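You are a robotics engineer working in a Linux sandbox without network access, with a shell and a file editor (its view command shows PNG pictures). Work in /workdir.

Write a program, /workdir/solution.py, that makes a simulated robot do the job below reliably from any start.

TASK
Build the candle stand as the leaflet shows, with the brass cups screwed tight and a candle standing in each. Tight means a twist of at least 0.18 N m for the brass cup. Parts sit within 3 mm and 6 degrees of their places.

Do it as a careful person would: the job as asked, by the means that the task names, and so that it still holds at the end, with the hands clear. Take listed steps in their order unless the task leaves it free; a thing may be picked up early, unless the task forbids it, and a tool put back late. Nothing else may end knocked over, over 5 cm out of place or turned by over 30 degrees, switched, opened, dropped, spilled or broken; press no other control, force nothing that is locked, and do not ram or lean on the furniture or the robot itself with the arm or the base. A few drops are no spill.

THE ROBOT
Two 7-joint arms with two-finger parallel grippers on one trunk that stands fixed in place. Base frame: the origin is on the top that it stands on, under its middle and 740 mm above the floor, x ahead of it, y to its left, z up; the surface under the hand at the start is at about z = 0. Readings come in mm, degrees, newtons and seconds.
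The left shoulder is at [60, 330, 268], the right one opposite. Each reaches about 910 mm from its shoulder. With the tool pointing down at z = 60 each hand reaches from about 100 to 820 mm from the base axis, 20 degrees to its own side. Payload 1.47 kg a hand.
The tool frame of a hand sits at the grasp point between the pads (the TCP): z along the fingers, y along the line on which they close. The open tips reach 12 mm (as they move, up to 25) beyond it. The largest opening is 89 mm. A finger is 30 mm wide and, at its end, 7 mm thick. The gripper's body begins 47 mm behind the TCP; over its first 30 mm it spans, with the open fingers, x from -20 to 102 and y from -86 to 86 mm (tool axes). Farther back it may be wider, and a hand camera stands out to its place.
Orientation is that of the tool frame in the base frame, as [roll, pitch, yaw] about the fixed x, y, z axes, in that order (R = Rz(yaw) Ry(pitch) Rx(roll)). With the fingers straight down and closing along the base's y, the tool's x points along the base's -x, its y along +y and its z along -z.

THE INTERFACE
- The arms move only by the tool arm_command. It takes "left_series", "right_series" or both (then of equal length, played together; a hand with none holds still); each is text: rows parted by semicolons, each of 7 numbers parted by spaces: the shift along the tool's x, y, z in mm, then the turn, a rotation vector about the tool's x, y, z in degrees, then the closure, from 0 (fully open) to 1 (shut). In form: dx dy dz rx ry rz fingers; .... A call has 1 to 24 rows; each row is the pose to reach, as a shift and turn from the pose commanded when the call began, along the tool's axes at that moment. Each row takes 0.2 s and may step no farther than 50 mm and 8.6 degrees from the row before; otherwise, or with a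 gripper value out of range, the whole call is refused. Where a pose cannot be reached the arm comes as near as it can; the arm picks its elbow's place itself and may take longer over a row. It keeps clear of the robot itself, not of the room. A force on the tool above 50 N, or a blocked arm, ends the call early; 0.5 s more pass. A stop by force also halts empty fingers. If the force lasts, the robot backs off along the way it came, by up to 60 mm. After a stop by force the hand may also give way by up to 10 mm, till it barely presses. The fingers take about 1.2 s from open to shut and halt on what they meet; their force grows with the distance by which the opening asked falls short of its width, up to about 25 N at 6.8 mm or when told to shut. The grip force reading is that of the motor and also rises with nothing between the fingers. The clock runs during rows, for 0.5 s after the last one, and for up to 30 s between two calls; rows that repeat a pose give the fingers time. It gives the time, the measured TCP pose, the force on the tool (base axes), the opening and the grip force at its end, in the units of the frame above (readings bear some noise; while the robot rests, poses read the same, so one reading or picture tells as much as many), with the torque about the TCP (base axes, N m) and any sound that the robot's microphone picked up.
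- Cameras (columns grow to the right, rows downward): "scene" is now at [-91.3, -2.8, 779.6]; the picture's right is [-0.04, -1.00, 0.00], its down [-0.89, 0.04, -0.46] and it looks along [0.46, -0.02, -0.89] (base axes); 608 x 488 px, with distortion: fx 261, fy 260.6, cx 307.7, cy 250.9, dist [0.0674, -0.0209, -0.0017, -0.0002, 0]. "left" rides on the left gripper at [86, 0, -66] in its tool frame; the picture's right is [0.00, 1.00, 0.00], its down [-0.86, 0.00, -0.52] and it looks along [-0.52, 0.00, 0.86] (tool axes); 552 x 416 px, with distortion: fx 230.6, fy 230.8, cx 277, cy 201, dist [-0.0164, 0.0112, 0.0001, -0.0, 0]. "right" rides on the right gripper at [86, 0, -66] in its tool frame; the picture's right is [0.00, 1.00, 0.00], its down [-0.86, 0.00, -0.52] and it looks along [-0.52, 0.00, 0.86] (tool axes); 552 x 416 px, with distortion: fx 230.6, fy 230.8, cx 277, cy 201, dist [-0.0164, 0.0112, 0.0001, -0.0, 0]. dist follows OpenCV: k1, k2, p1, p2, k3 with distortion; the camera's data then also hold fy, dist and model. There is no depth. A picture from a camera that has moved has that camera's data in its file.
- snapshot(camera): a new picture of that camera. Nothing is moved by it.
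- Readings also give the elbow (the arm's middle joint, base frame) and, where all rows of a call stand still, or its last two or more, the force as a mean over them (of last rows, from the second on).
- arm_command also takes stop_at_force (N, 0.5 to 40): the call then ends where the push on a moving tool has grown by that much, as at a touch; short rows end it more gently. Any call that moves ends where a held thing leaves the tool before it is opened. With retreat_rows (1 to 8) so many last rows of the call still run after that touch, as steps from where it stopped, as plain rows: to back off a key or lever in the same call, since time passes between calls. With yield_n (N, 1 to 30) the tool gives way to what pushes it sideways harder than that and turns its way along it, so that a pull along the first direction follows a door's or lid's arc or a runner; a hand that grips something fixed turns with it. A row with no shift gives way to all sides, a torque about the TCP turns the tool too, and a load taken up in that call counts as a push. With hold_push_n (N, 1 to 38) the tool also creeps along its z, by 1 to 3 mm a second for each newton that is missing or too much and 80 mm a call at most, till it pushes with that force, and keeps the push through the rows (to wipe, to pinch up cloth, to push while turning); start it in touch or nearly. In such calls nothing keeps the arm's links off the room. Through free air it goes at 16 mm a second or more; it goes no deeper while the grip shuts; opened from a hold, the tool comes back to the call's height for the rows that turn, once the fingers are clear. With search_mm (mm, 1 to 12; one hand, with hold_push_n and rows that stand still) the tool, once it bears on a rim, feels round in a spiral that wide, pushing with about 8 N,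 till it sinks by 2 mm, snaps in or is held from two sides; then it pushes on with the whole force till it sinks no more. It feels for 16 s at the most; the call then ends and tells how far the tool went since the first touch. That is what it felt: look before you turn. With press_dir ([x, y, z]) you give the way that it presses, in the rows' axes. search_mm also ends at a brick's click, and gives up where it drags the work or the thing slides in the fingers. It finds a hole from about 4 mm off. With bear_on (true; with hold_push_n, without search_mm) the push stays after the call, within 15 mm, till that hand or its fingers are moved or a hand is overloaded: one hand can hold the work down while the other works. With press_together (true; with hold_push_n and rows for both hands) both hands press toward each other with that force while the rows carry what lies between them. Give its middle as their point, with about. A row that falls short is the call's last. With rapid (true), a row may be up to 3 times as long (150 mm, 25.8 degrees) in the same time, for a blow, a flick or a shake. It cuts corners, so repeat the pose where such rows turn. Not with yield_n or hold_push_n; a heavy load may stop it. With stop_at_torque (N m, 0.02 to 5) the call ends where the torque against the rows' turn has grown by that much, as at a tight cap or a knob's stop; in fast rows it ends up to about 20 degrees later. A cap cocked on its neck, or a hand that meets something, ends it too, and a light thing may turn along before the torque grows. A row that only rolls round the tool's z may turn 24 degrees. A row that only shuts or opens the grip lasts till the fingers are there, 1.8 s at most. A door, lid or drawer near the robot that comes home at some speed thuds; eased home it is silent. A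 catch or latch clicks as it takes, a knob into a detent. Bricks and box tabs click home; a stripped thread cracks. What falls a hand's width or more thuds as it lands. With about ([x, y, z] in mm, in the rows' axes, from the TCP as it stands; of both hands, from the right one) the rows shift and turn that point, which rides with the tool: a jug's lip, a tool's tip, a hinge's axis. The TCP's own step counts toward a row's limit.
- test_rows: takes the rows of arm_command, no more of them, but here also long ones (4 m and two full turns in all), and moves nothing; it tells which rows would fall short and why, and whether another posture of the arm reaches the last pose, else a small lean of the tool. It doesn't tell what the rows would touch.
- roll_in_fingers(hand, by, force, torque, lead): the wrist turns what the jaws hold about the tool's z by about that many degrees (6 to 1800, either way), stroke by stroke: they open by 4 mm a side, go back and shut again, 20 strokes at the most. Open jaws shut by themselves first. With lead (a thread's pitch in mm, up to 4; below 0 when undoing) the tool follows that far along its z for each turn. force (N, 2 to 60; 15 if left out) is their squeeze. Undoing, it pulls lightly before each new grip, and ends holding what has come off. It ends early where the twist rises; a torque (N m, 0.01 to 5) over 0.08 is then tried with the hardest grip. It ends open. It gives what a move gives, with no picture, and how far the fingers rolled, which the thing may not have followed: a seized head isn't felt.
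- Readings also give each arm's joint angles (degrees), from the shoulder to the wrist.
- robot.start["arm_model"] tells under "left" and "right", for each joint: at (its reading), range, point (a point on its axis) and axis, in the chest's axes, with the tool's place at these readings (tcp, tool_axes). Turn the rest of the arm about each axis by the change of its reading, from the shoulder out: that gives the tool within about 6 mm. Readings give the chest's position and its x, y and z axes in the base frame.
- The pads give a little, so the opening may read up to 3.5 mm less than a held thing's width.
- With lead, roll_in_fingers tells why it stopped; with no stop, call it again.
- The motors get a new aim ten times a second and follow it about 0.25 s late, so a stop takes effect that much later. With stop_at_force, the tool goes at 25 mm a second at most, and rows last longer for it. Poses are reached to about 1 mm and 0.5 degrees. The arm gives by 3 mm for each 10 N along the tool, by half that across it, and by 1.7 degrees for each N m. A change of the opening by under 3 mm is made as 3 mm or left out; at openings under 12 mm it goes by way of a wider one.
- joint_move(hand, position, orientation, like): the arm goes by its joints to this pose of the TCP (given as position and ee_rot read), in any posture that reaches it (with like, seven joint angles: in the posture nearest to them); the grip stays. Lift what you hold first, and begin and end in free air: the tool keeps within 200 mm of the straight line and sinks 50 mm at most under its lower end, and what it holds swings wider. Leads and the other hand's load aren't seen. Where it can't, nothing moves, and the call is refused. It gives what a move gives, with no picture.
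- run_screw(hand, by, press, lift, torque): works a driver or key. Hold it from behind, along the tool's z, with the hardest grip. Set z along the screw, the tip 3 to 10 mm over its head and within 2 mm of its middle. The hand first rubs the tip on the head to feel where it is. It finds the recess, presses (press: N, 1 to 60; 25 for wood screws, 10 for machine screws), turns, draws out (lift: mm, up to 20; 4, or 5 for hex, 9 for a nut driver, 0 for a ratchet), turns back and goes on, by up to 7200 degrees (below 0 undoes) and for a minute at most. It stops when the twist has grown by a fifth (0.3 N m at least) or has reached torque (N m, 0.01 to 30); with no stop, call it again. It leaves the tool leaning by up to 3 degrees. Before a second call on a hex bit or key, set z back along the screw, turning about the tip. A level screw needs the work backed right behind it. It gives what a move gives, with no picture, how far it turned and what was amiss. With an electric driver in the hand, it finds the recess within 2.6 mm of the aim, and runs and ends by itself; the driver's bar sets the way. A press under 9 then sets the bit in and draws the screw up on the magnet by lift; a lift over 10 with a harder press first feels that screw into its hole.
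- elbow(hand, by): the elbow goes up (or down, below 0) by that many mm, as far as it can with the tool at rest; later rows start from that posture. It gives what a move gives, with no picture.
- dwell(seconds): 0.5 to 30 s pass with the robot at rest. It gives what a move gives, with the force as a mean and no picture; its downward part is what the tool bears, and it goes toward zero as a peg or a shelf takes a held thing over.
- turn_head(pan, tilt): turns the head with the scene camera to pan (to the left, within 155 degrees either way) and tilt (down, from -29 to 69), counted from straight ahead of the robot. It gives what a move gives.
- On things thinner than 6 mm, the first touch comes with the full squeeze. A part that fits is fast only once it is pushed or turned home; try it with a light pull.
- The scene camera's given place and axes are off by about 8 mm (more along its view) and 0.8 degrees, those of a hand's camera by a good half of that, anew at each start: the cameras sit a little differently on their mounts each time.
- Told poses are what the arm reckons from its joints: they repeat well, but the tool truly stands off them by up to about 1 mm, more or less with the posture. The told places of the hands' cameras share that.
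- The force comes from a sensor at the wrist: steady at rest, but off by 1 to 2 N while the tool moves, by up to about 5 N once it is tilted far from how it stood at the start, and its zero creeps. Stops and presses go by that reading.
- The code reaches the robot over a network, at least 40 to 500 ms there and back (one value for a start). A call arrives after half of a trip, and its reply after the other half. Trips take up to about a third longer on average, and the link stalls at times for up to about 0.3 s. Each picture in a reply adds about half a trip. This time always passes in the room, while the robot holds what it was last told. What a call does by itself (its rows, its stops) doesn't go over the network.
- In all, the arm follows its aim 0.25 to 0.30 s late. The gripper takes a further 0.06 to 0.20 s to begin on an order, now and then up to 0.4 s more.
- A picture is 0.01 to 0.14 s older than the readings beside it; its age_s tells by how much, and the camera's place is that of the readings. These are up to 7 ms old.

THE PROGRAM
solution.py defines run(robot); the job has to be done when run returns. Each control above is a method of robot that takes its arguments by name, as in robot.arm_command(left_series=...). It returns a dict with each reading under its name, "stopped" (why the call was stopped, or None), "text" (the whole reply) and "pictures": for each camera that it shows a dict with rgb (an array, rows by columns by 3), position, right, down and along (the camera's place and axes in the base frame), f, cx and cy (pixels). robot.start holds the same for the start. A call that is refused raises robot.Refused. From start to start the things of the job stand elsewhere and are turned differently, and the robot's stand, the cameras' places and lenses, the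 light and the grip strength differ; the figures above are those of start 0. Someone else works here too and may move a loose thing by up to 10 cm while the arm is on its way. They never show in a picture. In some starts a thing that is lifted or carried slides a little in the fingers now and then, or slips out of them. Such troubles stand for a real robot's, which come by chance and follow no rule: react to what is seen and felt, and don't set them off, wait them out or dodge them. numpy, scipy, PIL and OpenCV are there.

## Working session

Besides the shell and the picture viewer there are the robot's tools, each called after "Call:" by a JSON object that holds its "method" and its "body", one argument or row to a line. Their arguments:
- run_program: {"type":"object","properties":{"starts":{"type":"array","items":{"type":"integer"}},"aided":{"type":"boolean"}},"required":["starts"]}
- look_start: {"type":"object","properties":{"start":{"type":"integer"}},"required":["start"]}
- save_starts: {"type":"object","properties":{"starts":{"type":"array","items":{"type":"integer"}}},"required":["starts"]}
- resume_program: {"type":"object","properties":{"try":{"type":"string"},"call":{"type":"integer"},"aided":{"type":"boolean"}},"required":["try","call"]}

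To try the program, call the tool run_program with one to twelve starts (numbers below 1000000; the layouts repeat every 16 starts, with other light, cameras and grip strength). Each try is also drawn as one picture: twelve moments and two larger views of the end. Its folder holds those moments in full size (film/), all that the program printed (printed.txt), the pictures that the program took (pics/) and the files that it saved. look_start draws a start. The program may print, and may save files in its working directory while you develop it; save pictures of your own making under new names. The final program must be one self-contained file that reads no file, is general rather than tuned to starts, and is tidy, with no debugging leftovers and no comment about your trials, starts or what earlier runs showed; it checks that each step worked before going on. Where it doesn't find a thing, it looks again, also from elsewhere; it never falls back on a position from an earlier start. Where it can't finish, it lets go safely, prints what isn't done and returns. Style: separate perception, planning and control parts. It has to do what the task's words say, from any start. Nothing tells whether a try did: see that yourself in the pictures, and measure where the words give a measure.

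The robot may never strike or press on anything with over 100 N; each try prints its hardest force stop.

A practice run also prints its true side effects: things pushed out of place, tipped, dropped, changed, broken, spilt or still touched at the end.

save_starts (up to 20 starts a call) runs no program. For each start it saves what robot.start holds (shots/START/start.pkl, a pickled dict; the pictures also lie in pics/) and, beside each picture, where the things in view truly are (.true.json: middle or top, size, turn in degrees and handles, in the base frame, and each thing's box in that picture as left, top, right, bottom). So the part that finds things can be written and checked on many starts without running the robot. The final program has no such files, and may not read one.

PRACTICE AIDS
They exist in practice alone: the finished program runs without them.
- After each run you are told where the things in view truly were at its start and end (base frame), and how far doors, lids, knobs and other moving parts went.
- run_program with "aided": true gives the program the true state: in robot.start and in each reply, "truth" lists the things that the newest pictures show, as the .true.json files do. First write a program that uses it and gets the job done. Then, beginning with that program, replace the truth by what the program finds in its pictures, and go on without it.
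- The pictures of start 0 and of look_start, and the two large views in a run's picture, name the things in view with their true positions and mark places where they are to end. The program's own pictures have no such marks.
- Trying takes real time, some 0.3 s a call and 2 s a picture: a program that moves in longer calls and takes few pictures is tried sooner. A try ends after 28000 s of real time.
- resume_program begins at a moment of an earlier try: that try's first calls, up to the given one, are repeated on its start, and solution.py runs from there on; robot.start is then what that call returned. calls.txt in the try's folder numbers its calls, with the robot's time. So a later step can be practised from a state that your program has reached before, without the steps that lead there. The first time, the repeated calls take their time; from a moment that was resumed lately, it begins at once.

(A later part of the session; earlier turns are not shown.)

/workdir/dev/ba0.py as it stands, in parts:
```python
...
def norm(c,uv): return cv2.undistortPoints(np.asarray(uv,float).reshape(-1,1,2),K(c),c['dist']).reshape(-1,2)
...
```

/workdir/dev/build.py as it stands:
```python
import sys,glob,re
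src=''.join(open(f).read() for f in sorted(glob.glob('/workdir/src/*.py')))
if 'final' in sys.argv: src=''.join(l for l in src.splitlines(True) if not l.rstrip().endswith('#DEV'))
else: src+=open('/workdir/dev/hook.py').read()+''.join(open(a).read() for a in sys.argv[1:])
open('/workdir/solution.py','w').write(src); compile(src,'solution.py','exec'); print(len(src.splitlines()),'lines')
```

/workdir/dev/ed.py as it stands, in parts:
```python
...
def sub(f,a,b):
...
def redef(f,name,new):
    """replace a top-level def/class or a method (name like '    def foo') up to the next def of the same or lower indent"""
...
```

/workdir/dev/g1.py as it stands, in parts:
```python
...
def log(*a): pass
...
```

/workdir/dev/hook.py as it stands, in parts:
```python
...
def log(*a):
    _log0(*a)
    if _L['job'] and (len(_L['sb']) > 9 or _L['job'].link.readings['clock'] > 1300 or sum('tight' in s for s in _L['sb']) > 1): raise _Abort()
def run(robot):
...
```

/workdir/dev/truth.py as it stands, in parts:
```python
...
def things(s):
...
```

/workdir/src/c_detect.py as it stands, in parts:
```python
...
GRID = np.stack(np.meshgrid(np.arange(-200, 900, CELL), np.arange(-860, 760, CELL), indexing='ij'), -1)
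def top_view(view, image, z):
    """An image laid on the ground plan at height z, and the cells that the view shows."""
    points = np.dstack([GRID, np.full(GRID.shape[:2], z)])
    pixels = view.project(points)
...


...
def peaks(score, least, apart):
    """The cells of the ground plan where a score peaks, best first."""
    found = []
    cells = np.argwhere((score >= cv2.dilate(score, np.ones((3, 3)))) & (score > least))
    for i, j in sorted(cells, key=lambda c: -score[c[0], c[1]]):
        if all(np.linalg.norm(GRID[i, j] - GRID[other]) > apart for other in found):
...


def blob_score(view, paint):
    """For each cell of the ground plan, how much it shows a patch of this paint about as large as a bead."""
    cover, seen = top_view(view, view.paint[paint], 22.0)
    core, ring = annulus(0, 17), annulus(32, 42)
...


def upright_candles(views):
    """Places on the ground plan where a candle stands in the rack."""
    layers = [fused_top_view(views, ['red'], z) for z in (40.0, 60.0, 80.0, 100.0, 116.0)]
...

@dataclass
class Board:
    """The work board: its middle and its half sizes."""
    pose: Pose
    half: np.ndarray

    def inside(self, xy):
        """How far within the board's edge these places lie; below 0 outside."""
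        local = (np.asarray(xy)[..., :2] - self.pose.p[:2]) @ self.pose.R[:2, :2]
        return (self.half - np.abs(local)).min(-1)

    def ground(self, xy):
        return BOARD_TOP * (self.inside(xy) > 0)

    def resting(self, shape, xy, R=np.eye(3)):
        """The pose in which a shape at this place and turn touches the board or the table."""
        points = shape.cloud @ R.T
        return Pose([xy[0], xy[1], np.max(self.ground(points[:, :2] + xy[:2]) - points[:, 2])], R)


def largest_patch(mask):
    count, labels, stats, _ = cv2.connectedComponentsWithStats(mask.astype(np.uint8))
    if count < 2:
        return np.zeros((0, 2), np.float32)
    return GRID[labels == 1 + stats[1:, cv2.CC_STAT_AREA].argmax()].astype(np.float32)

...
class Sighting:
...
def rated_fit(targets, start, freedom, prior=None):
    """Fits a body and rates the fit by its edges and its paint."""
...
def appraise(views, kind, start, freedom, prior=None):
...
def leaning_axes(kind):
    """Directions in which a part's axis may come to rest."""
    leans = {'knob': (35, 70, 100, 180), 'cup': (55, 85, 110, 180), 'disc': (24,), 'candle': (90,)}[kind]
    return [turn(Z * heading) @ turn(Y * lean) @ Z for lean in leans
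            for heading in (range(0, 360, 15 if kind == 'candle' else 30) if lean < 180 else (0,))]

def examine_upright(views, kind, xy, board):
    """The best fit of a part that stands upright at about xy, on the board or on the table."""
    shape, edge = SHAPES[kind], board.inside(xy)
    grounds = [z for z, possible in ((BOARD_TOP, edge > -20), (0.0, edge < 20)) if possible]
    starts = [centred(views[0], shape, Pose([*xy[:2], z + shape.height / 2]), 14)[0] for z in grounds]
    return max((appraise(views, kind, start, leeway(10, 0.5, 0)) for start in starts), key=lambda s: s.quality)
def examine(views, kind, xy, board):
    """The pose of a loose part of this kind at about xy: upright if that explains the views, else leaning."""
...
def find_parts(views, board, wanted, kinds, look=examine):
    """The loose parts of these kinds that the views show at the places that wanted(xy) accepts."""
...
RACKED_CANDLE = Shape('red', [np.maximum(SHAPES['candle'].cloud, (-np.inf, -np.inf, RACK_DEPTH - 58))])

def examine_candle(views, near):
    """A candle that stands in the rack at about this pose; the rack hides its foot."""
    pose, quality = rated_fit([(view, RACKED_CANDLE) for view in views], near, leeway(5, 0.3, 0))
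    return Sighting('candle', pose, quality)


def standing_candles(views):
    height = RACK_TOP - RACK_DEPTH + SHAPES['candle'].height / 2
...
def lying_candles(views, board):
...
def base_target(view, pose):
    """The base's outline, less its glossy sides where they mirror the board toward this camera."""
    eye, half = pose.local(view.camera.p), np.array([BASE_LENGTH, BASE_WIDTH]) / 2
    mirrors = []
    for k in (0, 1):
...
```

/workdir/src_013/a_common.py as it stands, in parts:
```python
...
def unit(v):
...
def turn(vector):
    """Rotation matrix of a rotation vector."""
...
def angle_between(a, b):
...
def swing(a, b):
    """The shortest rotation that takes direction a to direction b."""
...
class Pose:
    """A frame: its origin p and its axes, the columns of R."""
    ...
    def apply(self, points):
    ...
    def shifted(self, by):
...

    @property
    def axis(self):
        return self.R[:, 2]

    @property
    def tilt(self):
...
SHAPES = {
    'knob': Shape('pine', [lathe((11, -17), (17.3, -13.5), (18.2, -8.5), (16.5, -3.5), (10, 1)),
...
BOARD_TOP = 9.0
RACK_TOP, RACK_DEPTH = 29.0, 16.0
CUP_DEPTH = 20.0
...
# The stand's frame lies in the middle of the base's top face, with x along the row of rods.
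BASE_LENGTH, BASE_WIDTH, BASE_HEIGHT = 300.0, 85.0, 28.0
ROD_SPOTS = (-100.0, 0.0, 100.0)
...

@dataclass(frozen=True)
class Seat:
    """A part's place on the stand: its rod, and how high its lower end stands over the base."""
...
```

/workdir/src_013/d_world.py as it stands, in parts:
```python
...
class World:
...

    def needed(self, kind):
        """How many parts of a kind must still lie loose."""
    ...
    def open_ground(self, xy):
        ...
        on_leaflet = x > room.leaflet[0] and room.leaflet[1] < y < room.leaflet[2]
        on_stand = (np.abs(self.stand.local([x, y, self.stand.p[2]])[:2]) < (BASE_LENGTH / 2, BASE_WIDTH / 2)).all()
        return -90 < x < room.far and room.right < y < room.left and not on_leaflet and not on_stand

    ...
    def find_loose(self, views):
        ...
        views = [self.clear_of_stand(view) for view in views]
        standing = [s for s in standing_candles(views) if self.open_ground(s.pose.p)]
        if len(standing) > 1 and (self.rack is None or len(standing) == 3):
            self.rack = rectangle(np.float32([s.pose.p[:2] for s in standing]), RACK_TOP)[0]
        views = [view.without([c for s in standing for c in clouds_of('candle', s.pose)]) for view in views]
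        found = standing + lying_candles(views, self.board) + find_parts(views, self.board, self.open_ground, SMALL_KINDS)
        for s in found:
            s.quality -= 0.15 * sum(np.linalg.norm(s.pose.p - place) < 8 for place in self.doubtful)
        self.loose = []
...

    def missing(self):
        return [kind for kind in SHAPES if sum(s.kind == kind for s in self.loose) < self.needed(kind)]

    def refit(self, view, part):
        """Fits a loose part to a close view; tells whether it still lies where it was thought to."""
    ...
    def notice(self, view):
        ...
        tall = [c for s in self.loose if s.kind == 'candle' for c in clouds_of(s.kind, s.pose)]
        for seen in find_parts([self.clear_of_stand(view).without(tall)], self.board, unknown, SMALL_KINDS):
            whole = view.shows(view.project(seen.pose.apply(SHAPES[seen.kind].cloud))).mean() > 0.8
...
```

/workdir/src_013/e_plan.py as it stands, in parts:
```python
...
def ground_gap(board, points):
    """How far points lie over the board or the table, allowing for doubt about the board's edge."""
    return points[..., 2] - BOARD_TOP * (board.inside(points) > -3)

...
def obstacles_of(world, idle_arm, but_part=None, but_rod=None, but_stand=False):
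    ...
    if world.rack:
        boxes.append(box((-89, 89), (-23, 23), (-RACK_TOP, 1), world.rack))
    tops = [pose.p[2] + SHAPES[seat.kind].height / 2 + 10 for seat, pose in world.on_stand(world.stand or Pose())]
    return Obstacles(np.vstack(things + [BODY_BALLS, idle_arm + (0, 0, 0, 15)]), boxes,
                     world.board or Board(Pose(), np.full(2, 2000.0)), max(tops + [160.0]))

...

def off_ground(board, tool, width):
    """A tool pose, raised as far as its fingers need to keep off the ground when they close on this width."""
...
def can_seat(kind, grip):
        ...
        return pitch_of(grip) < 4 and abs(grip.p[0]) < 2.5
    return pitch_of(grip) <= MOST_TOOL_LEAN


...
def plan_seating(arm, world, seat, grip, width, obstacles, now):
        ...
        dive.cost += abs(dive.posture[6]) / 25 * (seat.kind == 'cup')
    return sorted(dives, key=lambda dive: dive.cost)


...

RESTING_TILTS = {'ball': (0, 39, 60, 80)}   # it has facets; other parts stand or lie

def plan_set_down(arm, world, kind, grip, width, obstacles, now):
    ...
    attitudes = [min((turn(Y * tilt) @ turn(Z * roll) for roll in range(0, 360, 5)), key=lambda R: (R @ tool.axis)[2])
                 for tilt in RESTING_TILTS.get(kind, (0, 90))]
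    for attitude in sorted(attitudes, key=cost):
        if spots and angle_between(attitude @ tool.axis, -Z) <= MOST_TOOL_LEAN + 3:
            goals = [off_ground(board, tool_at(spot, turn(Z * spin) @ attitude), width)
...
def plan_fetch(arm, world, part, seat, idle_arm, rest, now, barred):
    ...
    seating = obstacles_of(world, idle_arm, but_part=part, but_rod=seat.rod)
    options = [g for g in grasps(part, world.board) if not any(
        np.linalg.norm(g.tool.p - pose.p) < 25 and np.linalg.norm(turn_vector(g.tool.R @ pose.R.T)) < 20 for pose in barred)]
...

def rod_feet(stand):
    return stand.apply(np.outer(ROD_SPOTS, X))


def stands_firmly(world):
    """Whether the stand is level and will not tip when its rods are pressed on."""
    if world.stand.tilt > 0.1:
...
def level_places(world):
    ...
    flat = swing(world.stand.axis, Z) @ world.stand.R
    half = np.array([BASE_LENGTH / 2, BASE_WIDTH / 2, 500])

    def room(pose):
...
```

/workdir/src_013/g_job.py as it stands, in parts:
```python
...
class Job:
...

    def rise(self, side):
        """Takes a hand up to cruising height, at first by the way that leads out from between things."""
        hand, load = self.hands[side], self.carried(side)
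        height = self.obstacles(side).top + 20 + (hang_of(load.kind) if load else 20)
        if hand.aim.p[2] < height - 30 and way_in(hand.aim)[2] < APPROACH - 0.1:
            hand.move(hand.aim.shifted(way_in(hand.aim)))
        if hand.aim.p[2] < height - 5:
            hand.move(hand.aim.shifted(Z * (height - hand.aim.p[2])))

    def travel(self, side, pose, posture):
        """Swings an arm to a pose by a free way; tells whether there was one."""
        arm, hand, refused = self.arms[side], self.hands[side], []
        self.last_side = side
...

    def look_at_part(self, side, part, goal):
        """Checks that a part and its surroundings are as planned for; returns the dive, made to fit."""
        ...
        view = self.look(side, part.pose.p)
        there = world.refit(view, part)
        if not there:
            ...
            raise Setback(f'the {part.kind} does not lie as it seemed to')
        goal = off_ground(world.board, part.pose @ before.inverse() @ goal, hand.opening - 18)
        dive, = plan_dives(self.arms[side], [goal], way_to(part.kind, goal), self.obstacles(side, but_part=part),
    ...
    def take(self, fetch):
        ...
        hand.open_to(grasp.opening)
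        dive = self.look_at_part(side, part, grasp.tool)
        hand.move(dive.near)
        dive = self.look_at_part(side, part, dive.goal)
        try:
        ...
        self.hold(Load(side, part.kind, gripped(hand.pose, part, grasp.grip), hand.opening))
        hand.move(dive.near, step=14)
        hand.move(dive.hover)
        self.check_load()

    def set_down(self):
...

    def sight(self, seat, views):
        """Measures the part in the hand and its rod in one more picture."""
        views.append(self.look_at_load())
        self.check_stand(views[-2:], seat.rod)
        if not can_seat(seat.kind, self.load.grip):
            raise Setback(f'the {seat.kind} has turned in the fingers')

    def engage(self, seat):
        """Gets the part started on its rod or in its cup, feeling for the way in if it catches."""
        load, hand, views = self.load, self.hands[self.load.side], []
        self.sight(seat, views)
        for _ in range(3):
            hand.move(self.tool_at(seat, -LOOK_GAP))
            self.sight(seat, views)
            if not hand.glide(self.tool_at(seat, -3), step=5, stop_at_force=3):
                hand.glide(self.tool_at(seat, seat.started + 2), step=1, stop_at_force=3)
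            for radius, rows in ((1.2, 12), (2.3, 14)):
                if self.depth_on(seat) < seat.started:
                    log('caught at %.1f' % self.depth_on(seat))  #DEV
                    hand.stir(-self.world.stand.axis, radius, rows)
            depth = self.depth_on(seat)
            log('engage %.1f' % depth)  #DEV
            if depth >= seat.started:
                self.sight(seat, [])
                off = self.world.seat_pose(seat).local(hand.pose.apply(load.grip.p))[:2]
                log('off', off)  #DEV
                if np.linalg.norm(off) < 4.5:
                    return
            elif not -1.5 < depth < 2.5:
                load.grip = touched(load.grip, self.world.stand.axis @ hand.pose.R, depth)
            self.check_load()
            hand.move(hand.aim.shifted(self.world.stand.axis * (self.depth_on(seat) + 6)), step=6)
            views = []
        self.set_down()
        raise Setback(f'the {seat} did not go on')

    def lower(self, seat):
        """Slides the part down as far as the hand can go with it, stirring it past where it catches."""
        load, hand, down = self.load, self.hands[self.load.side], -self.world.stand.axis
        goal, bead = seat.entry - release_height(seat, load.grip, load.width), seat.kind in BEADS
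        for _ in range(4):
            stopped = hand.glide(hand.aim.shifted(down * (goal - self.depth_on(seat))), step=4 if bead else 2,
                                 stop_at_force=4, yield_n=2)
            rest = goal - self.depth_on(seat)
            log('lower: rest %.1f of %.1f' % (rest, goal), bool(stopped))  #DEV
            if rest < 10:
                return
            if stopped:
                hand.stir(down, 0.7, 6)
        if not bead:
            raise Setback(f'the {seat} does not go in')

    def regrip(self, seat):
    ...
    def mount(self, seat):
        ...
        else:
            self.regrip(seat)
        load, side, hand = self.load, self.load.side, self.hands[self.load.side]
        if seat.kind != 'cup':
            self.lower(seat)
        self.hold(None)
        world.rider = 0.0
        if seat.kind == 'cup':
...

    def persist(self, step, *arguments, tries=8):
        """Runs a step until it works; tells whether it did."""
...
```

```bash
cd /workdir/dev; python3 - <<'E'
from ed import *
# ---------------- ground with the stand's base
redef('c','class Board','''
class Board:
    """The work board: its middle and its half sizes; and the stand, on whose base things can lie too."""
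    pose: Pose
    half: np.ndarray
    stand: Pose = None

    def inside(self, xy):
        """How far within the board's edge these places lie; below 0 outside."""
        return inside_rectangle(self.pose, self.half, xy)

    def on_base(self, xy, margin=0.0):
        return bool(self.stand) & (inside_rectangle(self.stand or Pose(), BASE_HALF, xy) > margin)

    def ground(self, xy, margin=0.0):
        """The height of the table, the board or the base at these places, were the edges that much further in."""
        return np.where(self.on_base(xy, margin), (self.stand or Pose()).p[2], BOARD_TOP * (self.inside(xy) > margin))

    def resting(self, shape, xy, R=np.eye(3)):
        """The pose in which a shape at this place and turn touches the ground."""
        points = shape.cloud @ R.T
        heights = self.stand.p[2] if self.on_base(xy) else BOARD_TOP * (self.inside(points[:, :2] + xy[:2]) > 0)
        return Pose([xy[0], xy[1], np.max(heights - points[:, 2])], R)
''')
sub('c','''@dataclass
class Board:''','''def inside_rectangle(frame, half, xy):
    local = (np.asarray(xy)[..., :2] - frame.p[:2]) @ frame.R[:2, :2]
    return (half - np.abs(local)).min(-1)


@dataclass
class Board:''')
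sub('a','''BASE_LENGTH, BASE_WIDTH, BASE_HEIGHT = 300.0, 85.0, 28.0''','''BASE_HALF, BASE_HEIGHT = np.array([150.0, 42.5]), 28.0''')
sub('a','''RACK_TOP, RACK_DEPTH = 29.0, 16.0''','''RACK_HALF, RACK_TOP, RACK_DEPTH = np.array([89.0, 23.0]), 29.0, 16.0''')
sub('c','''    eye, half = pose.local(view.camera.p), np.array([BASE_LENGTH, BASE_WIDTH]) / 2
''','''    eye, half = pose.local(view.camera.p), BASE_HALF
''')
sub('e','''    half = np.array([BASE_LENGTH / 2, BASE_WIDTH / 2, 500])
''','''    half = np.r_[BASE_HALF, 500]
''')
sub('c','''    """An image laid on the ground plan at height z, and the cells that the view shows."""
    points = np.dstack([GRID, np.full(GRID.shape[:2], z)])''','''    """An image laid on the ground plan at heights z, and the cells that the view shows."""
    points = np.dstack([GRID, np.broadcast_to(z, GRID.shape[:2])])''')
sub('c','''def blob_score(view, paint):''','''def blob_score(view, paint, heights):''')
sub('c','''top_view(view, view.paint[paint], 22.0)''','''top_view(view, view.paint[paint], heights)''')
sub('c','''    found = []
    for paint in sorted({SHAPES[kind].paint for kind in kinds}):
        scores = np.array([blob_score(view, paint) for view in views])''','''    found, heights = [], 22 + BASE_HEIGHT * board.on_base(GRID, -10)
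    for paint in sorted({SHAPES[kind].paint for kind in kinds}):
        scores = np.array([blob_score(view, paint, heights) for view in views])''')
sub('c','''    """The best fit of a part that stands upright at about xy, on the board or on the table."""
    shape, edge = SHAPES[kind], board.inside(xy)
    grounds = [z for z, possible in ((BOARD_TOP, edge > -20), (0.0, edge < 20)) if possible]
''','''    """The best fit of a part that stands upright at about xy; near an edge, on either side of it."""
    shape, grounds = SHAPES[kind], {float(board.ground(xy, margin)) for margin in (-20, 0, 20)}
''')
sub('c','''    leans = {'knob': (35, 70, 100, 180), 'cup': (55, 85, 110, 180), 'disc': (24,), 'candle': (90,)}[kind]
    return [turn(Z * heading) @ turn(Y * lean) @ Z for lean in leans
            for heading in (range(0, 360, 15 if kind == 'candle' else 30) if lean < 180 else (0,))]''',
'''    leans = {'knob': (38, 70, 105, 180), 'cup': (50, 80, 104, 180), 'disc': (24, 90)}[kind]
    return [turn(Z * heading) @ turn(Y * lean) @ Z for lean in leans
            for heading in (range(0, 360, 30) if lean < 180 else (0,))]''')
sub('e','''    """How far points lie over the board or the table, allowing for doubt about the board's edge."""
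    return points[..., 2] - BOARD_TOP * (board.inside(points) > -3)''','''    """How far points lie over the ground, allowing for doubt about its edges."""
    return points[..., 2] - board.ground(points, -3)''')
# ---------------- candles off the rack
redef('c','def examine_candle','''
def examine_candle(views, near):
    """A candle that stands at about this pose; a rack may hide its foot."""
    pose, quality = rated_fit([(view, RACKED_CANDLE) for view in views], near, leeway(5, 0.3, 0))
    return Sighting('candle', pose, quality)
''')
redef('c','def standing_candles','''
def standing_candles(views, board, rack):
    """The upright candles; until the rack's place is known, they are all taken to be in it."""
    def foot(xy):
        return RACK_TOP - RACK_DEPTH if rack is None or inside_rectangle(rack, RACK_HALF, xy) > 0 else board.ground(xy)

    return [examine_candle(views, Pose([*xy, foot(xy) + SHAPES['candle'].height / 2])) for xy in upright_candles(views)]
''')
sub('c','''"""Places on the ground plan where a candle stands in the rack."""''','''"""Places on the ground plan where a candle stands."""''')
# ---------------- world
sub('d','''    def needed(self, kind):''','''    @property
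    def ground(self):
        return replace(self.board, stand=self.stand)

    def needed(self, kind):''')
sub('d','''        on_stand = (np.abs(self.stand.local([x, y, self.stand.p[2]])[:2]) < (BASE_LENGTH / 2, BASE_WIDTH / 2)).all()
        return -90 < x < room.far and room.right < y < room.left and not on_leaflet and not on_stand''',
'''        on_rod = np.linalg.norm(rod_feet(self.stand)[:, :2] - (x, y), axis=1).min() < 24
        return -90 < x < room.far and room.right < y < room.left and not on_leaflet and not on_rod''')
sub('e','''def rod_feet(stand):
    return stand.apply(np.outer(ROD_SPOTS, X))


''','')
sub('a','''@dataclass(frozen=True)
class Seat:''','''def rod_feet(stand):
    return stand.apply(np.outer(ROD_SPOTS, X))


@dataclass(frozen=True)
class Seat:''')
sub('d','''        standing = [s for s in standing_candles(views) if self.open_ground(s.pose.p)]
        if len(standing) > 1 and (self.rack is None or len(standing) == 3):
''','''        standing = [s for s in standing_candles(views, self.ground, self.rack) if self.open_ground(s.pose.p)]
        if len(standing) > 1 and (self.rack is None or len(standing) == 3 == self.needed('candle')):
''')
sub('d','''lying_candles(views, self.board) + find_parts(views, self.board, self.open_ground, SMALL_KINDS)
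        for s in found:
            s.quality -= 0.15 * sum(np.linalg.norm(s.pose.p - place) < 8 for place in self.doubtful)''',
'''lying_candles(views, self.ground) + find_parts(views, self.ground, self.open_ground, SMALL_KINDS)
        for s in found:
            s.quality -= 0.15 * self.doubts(s)''')
sub('d','''    def missing(self):''','''    def doubts(self, part):
        return sum(np.linalg.norm(part.pose.p - place) < 8 for place in self.doubtful)

    def missing(self):''')
redef('d','    def refit','''
    def refit(self, view, part, reach):
        """Fits a loose part to a close view; tells whether it lies within reach of where it was thought to."""
        view = self.clear_of_stand(view, part.pose.p)
        if part.kind == 'candle' and part.pose.tilt < 30:
            seen = examine_candle([view], part.pose)
        else:
            lean = 8 if part.pose.tilt > 0 or part.kind == 'ball' else 0
            seen = appraise([view], part.kind, part.pose, leeway(5, 0.15, lean))
        if part.kind != 'candle' and seen.quality < (0.9 if part.pose.tilt > 0 else 0.6):
            afresh = examine([view], part.kind, seen.pose.p, self.ground)
            seen = afresh if afresh.quality > seen.quality + 0.07 else seen
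        edges = fit([(view.unshaded(), SHAPES[part.kind])], seen.pose, leeway(0.1, 0, 0), reaches=(1.5,))[1]
        log('refit', part.kind, seen.pose.p, seen.pose.p - part.pose.p, 'tilt %.0f/%.0f e %.2f q %.2f' % (part.pose.tilt, seen.pose.tilt, edges, seen.quality))  #DEV
        if max(seen.quality, edges) < 0.47 - 0.07 * self.doubts(part) or np.linalg.norm(seen.pose.p - part.pose.p) > reach:
            return False
        axis = Z if part.pose.tilt == 0 and seen.pose.tilt < 7 else seen.pose.axis
        axis = -axis if SHAPES[part.kind].two_way and axis @ part.pose.axis < 0 else axis
        part.pose = Pose(seen.pose.p, swing(part.pose.axis, axis) @ part.pose.R)
        return True
''')
sub('d','''find_parts([self.clear_of_stand(view).without(tall)], self.board, unknown, SMALL_KINDS)''','''find_parts([self.clear_of_stand(view).without(tall)], self.ground, unknown, SMALL_KINDS)''')
# ---------------- planning
sub('e','''world.board or Board(Pose(), np.full(2, 2000.0))''','''world.board or Board(Pose(), np.full(2, 2000.0))''')
sub('e','''for g in grasps(part, world.board) if''','''for g in grasps(part, world.ground) if''')
sub('e','''        boxes.append(box((-89, 89), (-23, 23), (-RACK_TOP, 1), world.rack))''','''        boxes.append(box(*np.outer(RACK_HALF, (-1, 1)), (-RACK_TOP, 1), world.rack))''')
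sub('e','''    return pitch_of(grip) <= MOST_TOOL_LEAN
''','''    return pitch_of(grip) <= MOST_TOOL_LEAN + 5
''')
sub('e','''RESTING_TILTS = {'ball': (0, 39, 60, 80)}   # it has facets; other parts stand or lie''',
'''RESTING_TILTS = {'knob': (0, 38, 105), 'ball': (0, 39, 60, 80), 'disc': (0,), 'cup': (0, 50, 104), 'candle': (0, 90)}''')
sub('e','''RESTING_TILTS.get(kind, (0, 90))]''','''RESTING_TILTS[kind]]''')
sub('e','''angle_between(attitude @ tool.axis, -Z) <= MOST_TOOL_LEAN + 3:''','''angle_between(attitude @ tool.axis, -Z) <= MOST_TOOL_LEAN + 5:''')
sub('e','''                return sorted(dives, key=lambda dive: dive.cost)
    return []''','''                return sorted((replace(dive, cost=dive.cost + cost(attitude)) for dive in dives), key=lambda dive: dive.cost)
    return []''')
sub('e','''def off_ground(board, tool, width):''','''def off_body(kind, place):
    """The level shift that takes a part far enough from the robot's body to be lifted; mostly none."""
    low = BODY_BALLS[BODY_BALLS[:, 2] < 300]
    away = (place - low[:, :3]) * (1, 1, 0)
    gaps = np.linalg.norm(away, axis=1) - low[:, 3] - SHAPES[kind].radius
    return unit(away[gaps.argmin()]) * np.clip(40 - gaps.min(), 0, 35)


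def off_ground(board, tool, width):''')
# ---------------- job
sub('g','''    def look_at_part(self, side, part, goal):''','''    def look_at_part(self, side, part, goal, reach):''')
sub('g','''world.refit(view, part)''','''world.refit(view, part, reach)''')
sub('g','''off_ground(world.board, part.pose''','''off_ground(world.ground, part.pose''')
sub('g','''self.look_at_part(side, part, grasp.tool)''','''self.look_at_part(side, part, grasp.tool, 15)''')
sub('g','''self.look_at_part(side, part, dive.goal)''','''self.look_at_part(side, part, dive.goal, 6)''')
sub('g','''        hand.move(dive.near, step=14)
        hand.move(dive.hover)
        self.check_load()
''','''        aside = off_body(part.kind, part.pose.p)
        hand.move(dive.near.shifted(aside), step=14)
        hand.move(dive.hover.shifted(aside))
        self.check_load()
''')
redef('g','    def rise','''
    def rise(self, side):
        """Takes a hand up to cruising height, at first by the way that leads out from between things."""
        hand, load = self.hands[side], self.carried(side)
        height = self.obstacles(side).top + 20 + (hang_of(load.kind) if load else 20)
        if hand.aim.p[2] < height - 30:
            out = way_in(hand.aim) + (off_body(load.kind, hand.aim.apply(load.grip.p)) if load else 0)
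            if np.linalg.norm(out[:2]) > 3:
                hand.move(hand.aim.shifted(out))
        if hand.aim.p[2] < height - 5:
            hand.move(hand.aim.shifted(Z * (height - hand.aim.p[2])))
''')
redef('g','    def sight','''
    def sight(self, seat, views):
        """Measures the part in the hand and its rod in one more picture; the way down was planned for its grip."""
        planned = self.load.grip
        views.append(self.look_at_load())
        self.check_stand(views[-2:], seat.rod)
        if angle_between(self.load.grip.axis, planned.axis) > 10 or not can_seat(seat.kind, self.load.grip):
            raise Setback(f'the {seat.kind} has turned in the fingers')

    def is_on(self, seat):
        """Whether a picture shows that the part in the hand went onto its rod or into its cup, and not past it."""
        load, grip = self.load, self.load.grip
        self.check_stand([self.look_at_load()], seat.rod)
        off = self.world.seat_pose(seat).local(self.hands[load.side].pose.apply(load.grip.p))[:2]
        log('off', off)  #DEV
        load.grip = grip if seat.kind == 'candle' else load.grip
        return np.linalg.norm(off) < 8
''')
redef('g','    def engage','''
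    def engage(self, seat):
        """Gets the part started on its rod or in its cup, feeling for the way in if it catches.

        The camera is least sure along its own heading, so the later attempts aim a little to either side of that.
        """
        load, hand, views = self.load, self.hands[self.load.side], []
        self.sight(seat, views)
        for aside in (0, 0, 2.5, -2.5):
            hand.move(self.tool_at(seat, -LOOK_GAP))
            self.sight(seat, views)
            load.grip = load.grip.shifted(np.cross(Y, load.grip.axis) * aside)
            if not hand.glide(self.tool_at(seat, -3), step=5, stop_at_force=3):
                hand.glide(self.tool_at(seat, seat.started + 2), step=1, stop_at_force=3)
            for radius, rows in ((1.2, 12), (2.3, 14)):
                if self.depth_on(seat) < seat.started:
                    log('caught at %.1f' % self.depth_on(seat))  #DEV
                    hand.stir(-self.world.stand.axis, radius, rows)
            depth = self.depth_on(seat)
            log('engage %.1f' % depth)  #DEV
            if depth >= seat.started and self.is_on(seat) and (seat.kind == 'cup' or self.lower(seat)):
                return
            self.check_load()
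            if depth < seat.started and not -1.5 < depth < 2.5:
                load.grip = touched(load.grip, self.world.stand.axis @ hand.pose.R, depth)
            hand.move(hand.aim.shifted(self.world.stand.axis * (self.depth_on(seat) + 6)), step=6)
            views = []
        self.set_down()
        raise Setback(f'the {seat} did not go on')
''')
redef('g','    def lower','''
    def lower(self, seat):
        """Slides the part down as far as the hand can go with it; tells whether it is far enough on to be let go."""
        load, hand, down = self.load, self.hands[self.load.side], -self.world.stand.axis
        goal, bead = seat.entry - release_height(seat, load.grip, load.width), seat.kind in BEADS
        for force in (4, 4, 7, 7):
            stopped = hand.glide(hand.aim.shifted(down * (goal - self.depth_on(seat))), step=4 if bead else 2,
                                 stop_at_force=force, yield_n=2)
            rest = goal - self.depth_on(seat)
            log('lower: rest %.1f of %.1f' % (rest, goal), bool(stopped))  #DEV
            if rest < 10:
                return True
            if stopped:
                hand.stir(down, 0.7, 6)
        return self.depth_on(seat) > 20
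''')
sub('g','''        else:
            self.regrip(seat)
        load, side, hand = self.load, self.load.side, self.hands[self.load.side]
        if seat.kind != 'cup':
            self.lower(seat)
''','''        else:
            self.regrip(seat)
            if seat.kind != 'cup':
                self.lower(seat)
        load, side, hand = self.load, self.load.side, self.hands[self.load.side]
''')
sub('g','''    def persist(self, step, *arguments, tries=8):''','''    def persist(self, step, *arguments, tries=14):''')
E
grep -n "BASE_LENGTH\|BASE_WIDTH" ../src/*; cd ..; python3 dev/build.py; cat dev/g1.py
```

```text
2391 lines
import sys; sys.path.insert(0,'/workdir/dev')
from data import *
def log(*a): pass
exec(source('abcd'))
def shots6(s,pick):
    E,T=run6(s); out={}
    for h in ('right','left'):
        es=[e for e in E if e['cam']==h and e['tcp']]
        out[h]=[Shot(e['pic'],Pose(e['tcp'][0],Rotation.from_euler('xyz',e['tcp'][1],degrees=True).as_matrix()),e['w']) for e in es]
        if pick is None: print([ (x.tool.p.round().tolist(),round(x.tool.tilt)) for x in out[h]])
        else: out[h]=[out[h][k] for k in pick]
    return out,T
def world6(s,pick):
    S,T=shots6(s,pick); cams={h:Camera() for h in S}; w=World()
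    for h in S: cams[h].balance(S[h])
    w.board=find_board([cams[h].develop(x) for h in S for x in S[h]])
    ok=[cams[h].calibrate(S[h],w.board) for h in S]
    V=[cams[h].develop(x) for h in S for x in S[h]]
    w.board=find_board(V); w.room=find_room(V,w.board); w.find_stand(V); w.find_loose(V)
    return w,cams,T,ok
if __name__=='__main__':
    HE=pickle.load(open('dev/he.pkl','rb')); shots6(0,None)
    pick=eval(sys.argv[1])
    for s in S6:
        t0=time.time(); w,cams,T,ok=world6(s,pick); st=[t for t in T if t['kind']=='stand'][0]
        out=[]; F=list(w.loose)
        for t in T:
            if t['kind']=='stand': continue
            m=[f for f in F if f.kind==t['kind'] and np.linalg.norm(f.pose.p-t['centre'])<12]
            if not m: out.append(f"MISSED {t['kind']}{t['centre']}"); continue
            f=m[0]; F.remove(f); e=np.linalg.norm(f.pose.p-t['centre'])
            if e>2.2 or abs(t['tilt']-f.pose.tilt)>5 or f.quality<0.7: out.append(f"{t['kind']} T{t['tilt']}/{f.pose.tilt:.0f} e{e:.1f} q{f.quality:.2f}")
        print(s,ok,[ '%.1f/%.2f'%(np.abs(cams[h].mount-HE[s,h])[:3].max(),np.abs(cams[h].mount-HE[s,h])[3:].max()) for h in cams],(w.stand.apply([0,0,45.5])-st['centre']).round(1),np.round([w.room.far,w.room.right,*w.room.leaflet]),' | '.join(out),*[f'FALSE {f.kind}{f.pose.p.round().astype(int)}q{f.quality:.2f}' for f in F],'%.0fs'%(time.time()-t0))
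```

```bash
cd /workdir; time python3 dev/g1.py "[0,1,2,3,4,5]" | cut -c1-330
```

```text
[([469.0, -331.0, 320.0], 180), ([470.0, -72.0, 320.0], 180), ([330.0, -109.0, 290.0], 168), ([400.0, -230.0, 300.0], 180), ([400.0, -230.0, 260.0], 180), ([400.0, -230.0, 260.0], 180), ([430.0, -199.0, 200.0], 160), ([430.0, -199.0, 230.0], 155)]
[([471.0, 330.0, 321.0], 180), ([470.0, 71.0, 320.0], 180), ([330.0, 110.0, 290.0], 168), ([400.0, 230.0, 300.0], 180), ([400.0, 230.0, 260.0], 180), ([400.0, 230.0, 260.0], 180), ([430.0, 200.0, 200.0], 160), ([430.0, 200.0, 230.0], 155)]
0 [True, True] ['0.5/0.08', '0.4/0.05'] [-0.6  0.7 -0.5] [ 784. -592.  580. -184.  240.]  10s
1 [True, True] ['0.1/0.01', '0.9/0.11'] [ 1.1 -0.2 -0.3] [ 732. -640.  528. -232.  188.]  10s
2 [True, True] ['0.3/0.03', '0.5/0.08'] [ 0.8  1.  -0.5] [ 788. -688.  580. -280.  140.]  10s
3 [True, True] ['0.7/0.08', '0.4/0.05'] [ 0.  -0.1 -0.5] [ 784. -640.  580. -232.  192.]  9s
5 [True, True] ['1.9/0.24', '0.6/0.09'] [ 0.6  0.7 -0.5] [ 784. -640.  580. -232.  192.] knob T39/46 e1.2 q0.80 10s
7 [True, True] ['0.5/0.06', '0.4/0.08'] [ 1.1  0.1 -0.5] [ 736. -536.  520. -116.  308.]  11s
8 [True, True] ['0.7/0.13', '0.5/0.07'] [-0.1 -1.3 -0.5] [ 732. -688.  532. -284.  140.] disc T0/0 e1.6 q0.69 | candle T0/0 e0.3 q0.67 10s
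9 [True, True] ['0.3/0.05', '0.5/0.10'] [ 0.2 -0.6 -0.5] [ 732. -640.  532. -236.  188.]  10s
11 [True, True] ['1.0/0.14', '0.3/0.04'] [ 0.6 -0.1 -0.5] [ 788. -644.  580. -232.  188.] cup T0/0 e2.2 q0.84 | ball T100/54 e1.1 q0.89 10s
12 [True, True] ['0.5/0.04', '0.3/0.04'] [ 0.1  0.1 -0.5] [ 784. -588.  580. -184.  240.]  10s
13 [True, True] ['0.5/0.07', '0.4/0.07'] [ 0.3 -0.3 -0.5] [ 784. -640.  580. -232.  192.] disc T0/0 e3.1 q0.81 9s
15 [True, True] ['0.7/0.05', '0.5/0.05'] [ 1.   0.4 -0.5] [ 784. -640.  580. -232.  192.]  10s
real	1m59.724s
user	2m0.524s
sys	0m1.256s
```

```bash
cd /workdir; sed -i "s/len(_L\['sb'\]) > 9 or _L\['job'\].link.readings\['clock'\] > 1300/len(_L['sb']) > _L.get('most', 12) or _L['job'].link.readings['clock'] > _L.get('until', 1400)/" dev/hook.py; python3 dev/build.py; python3 -c "import solution"
```

```text
2391 lines
```

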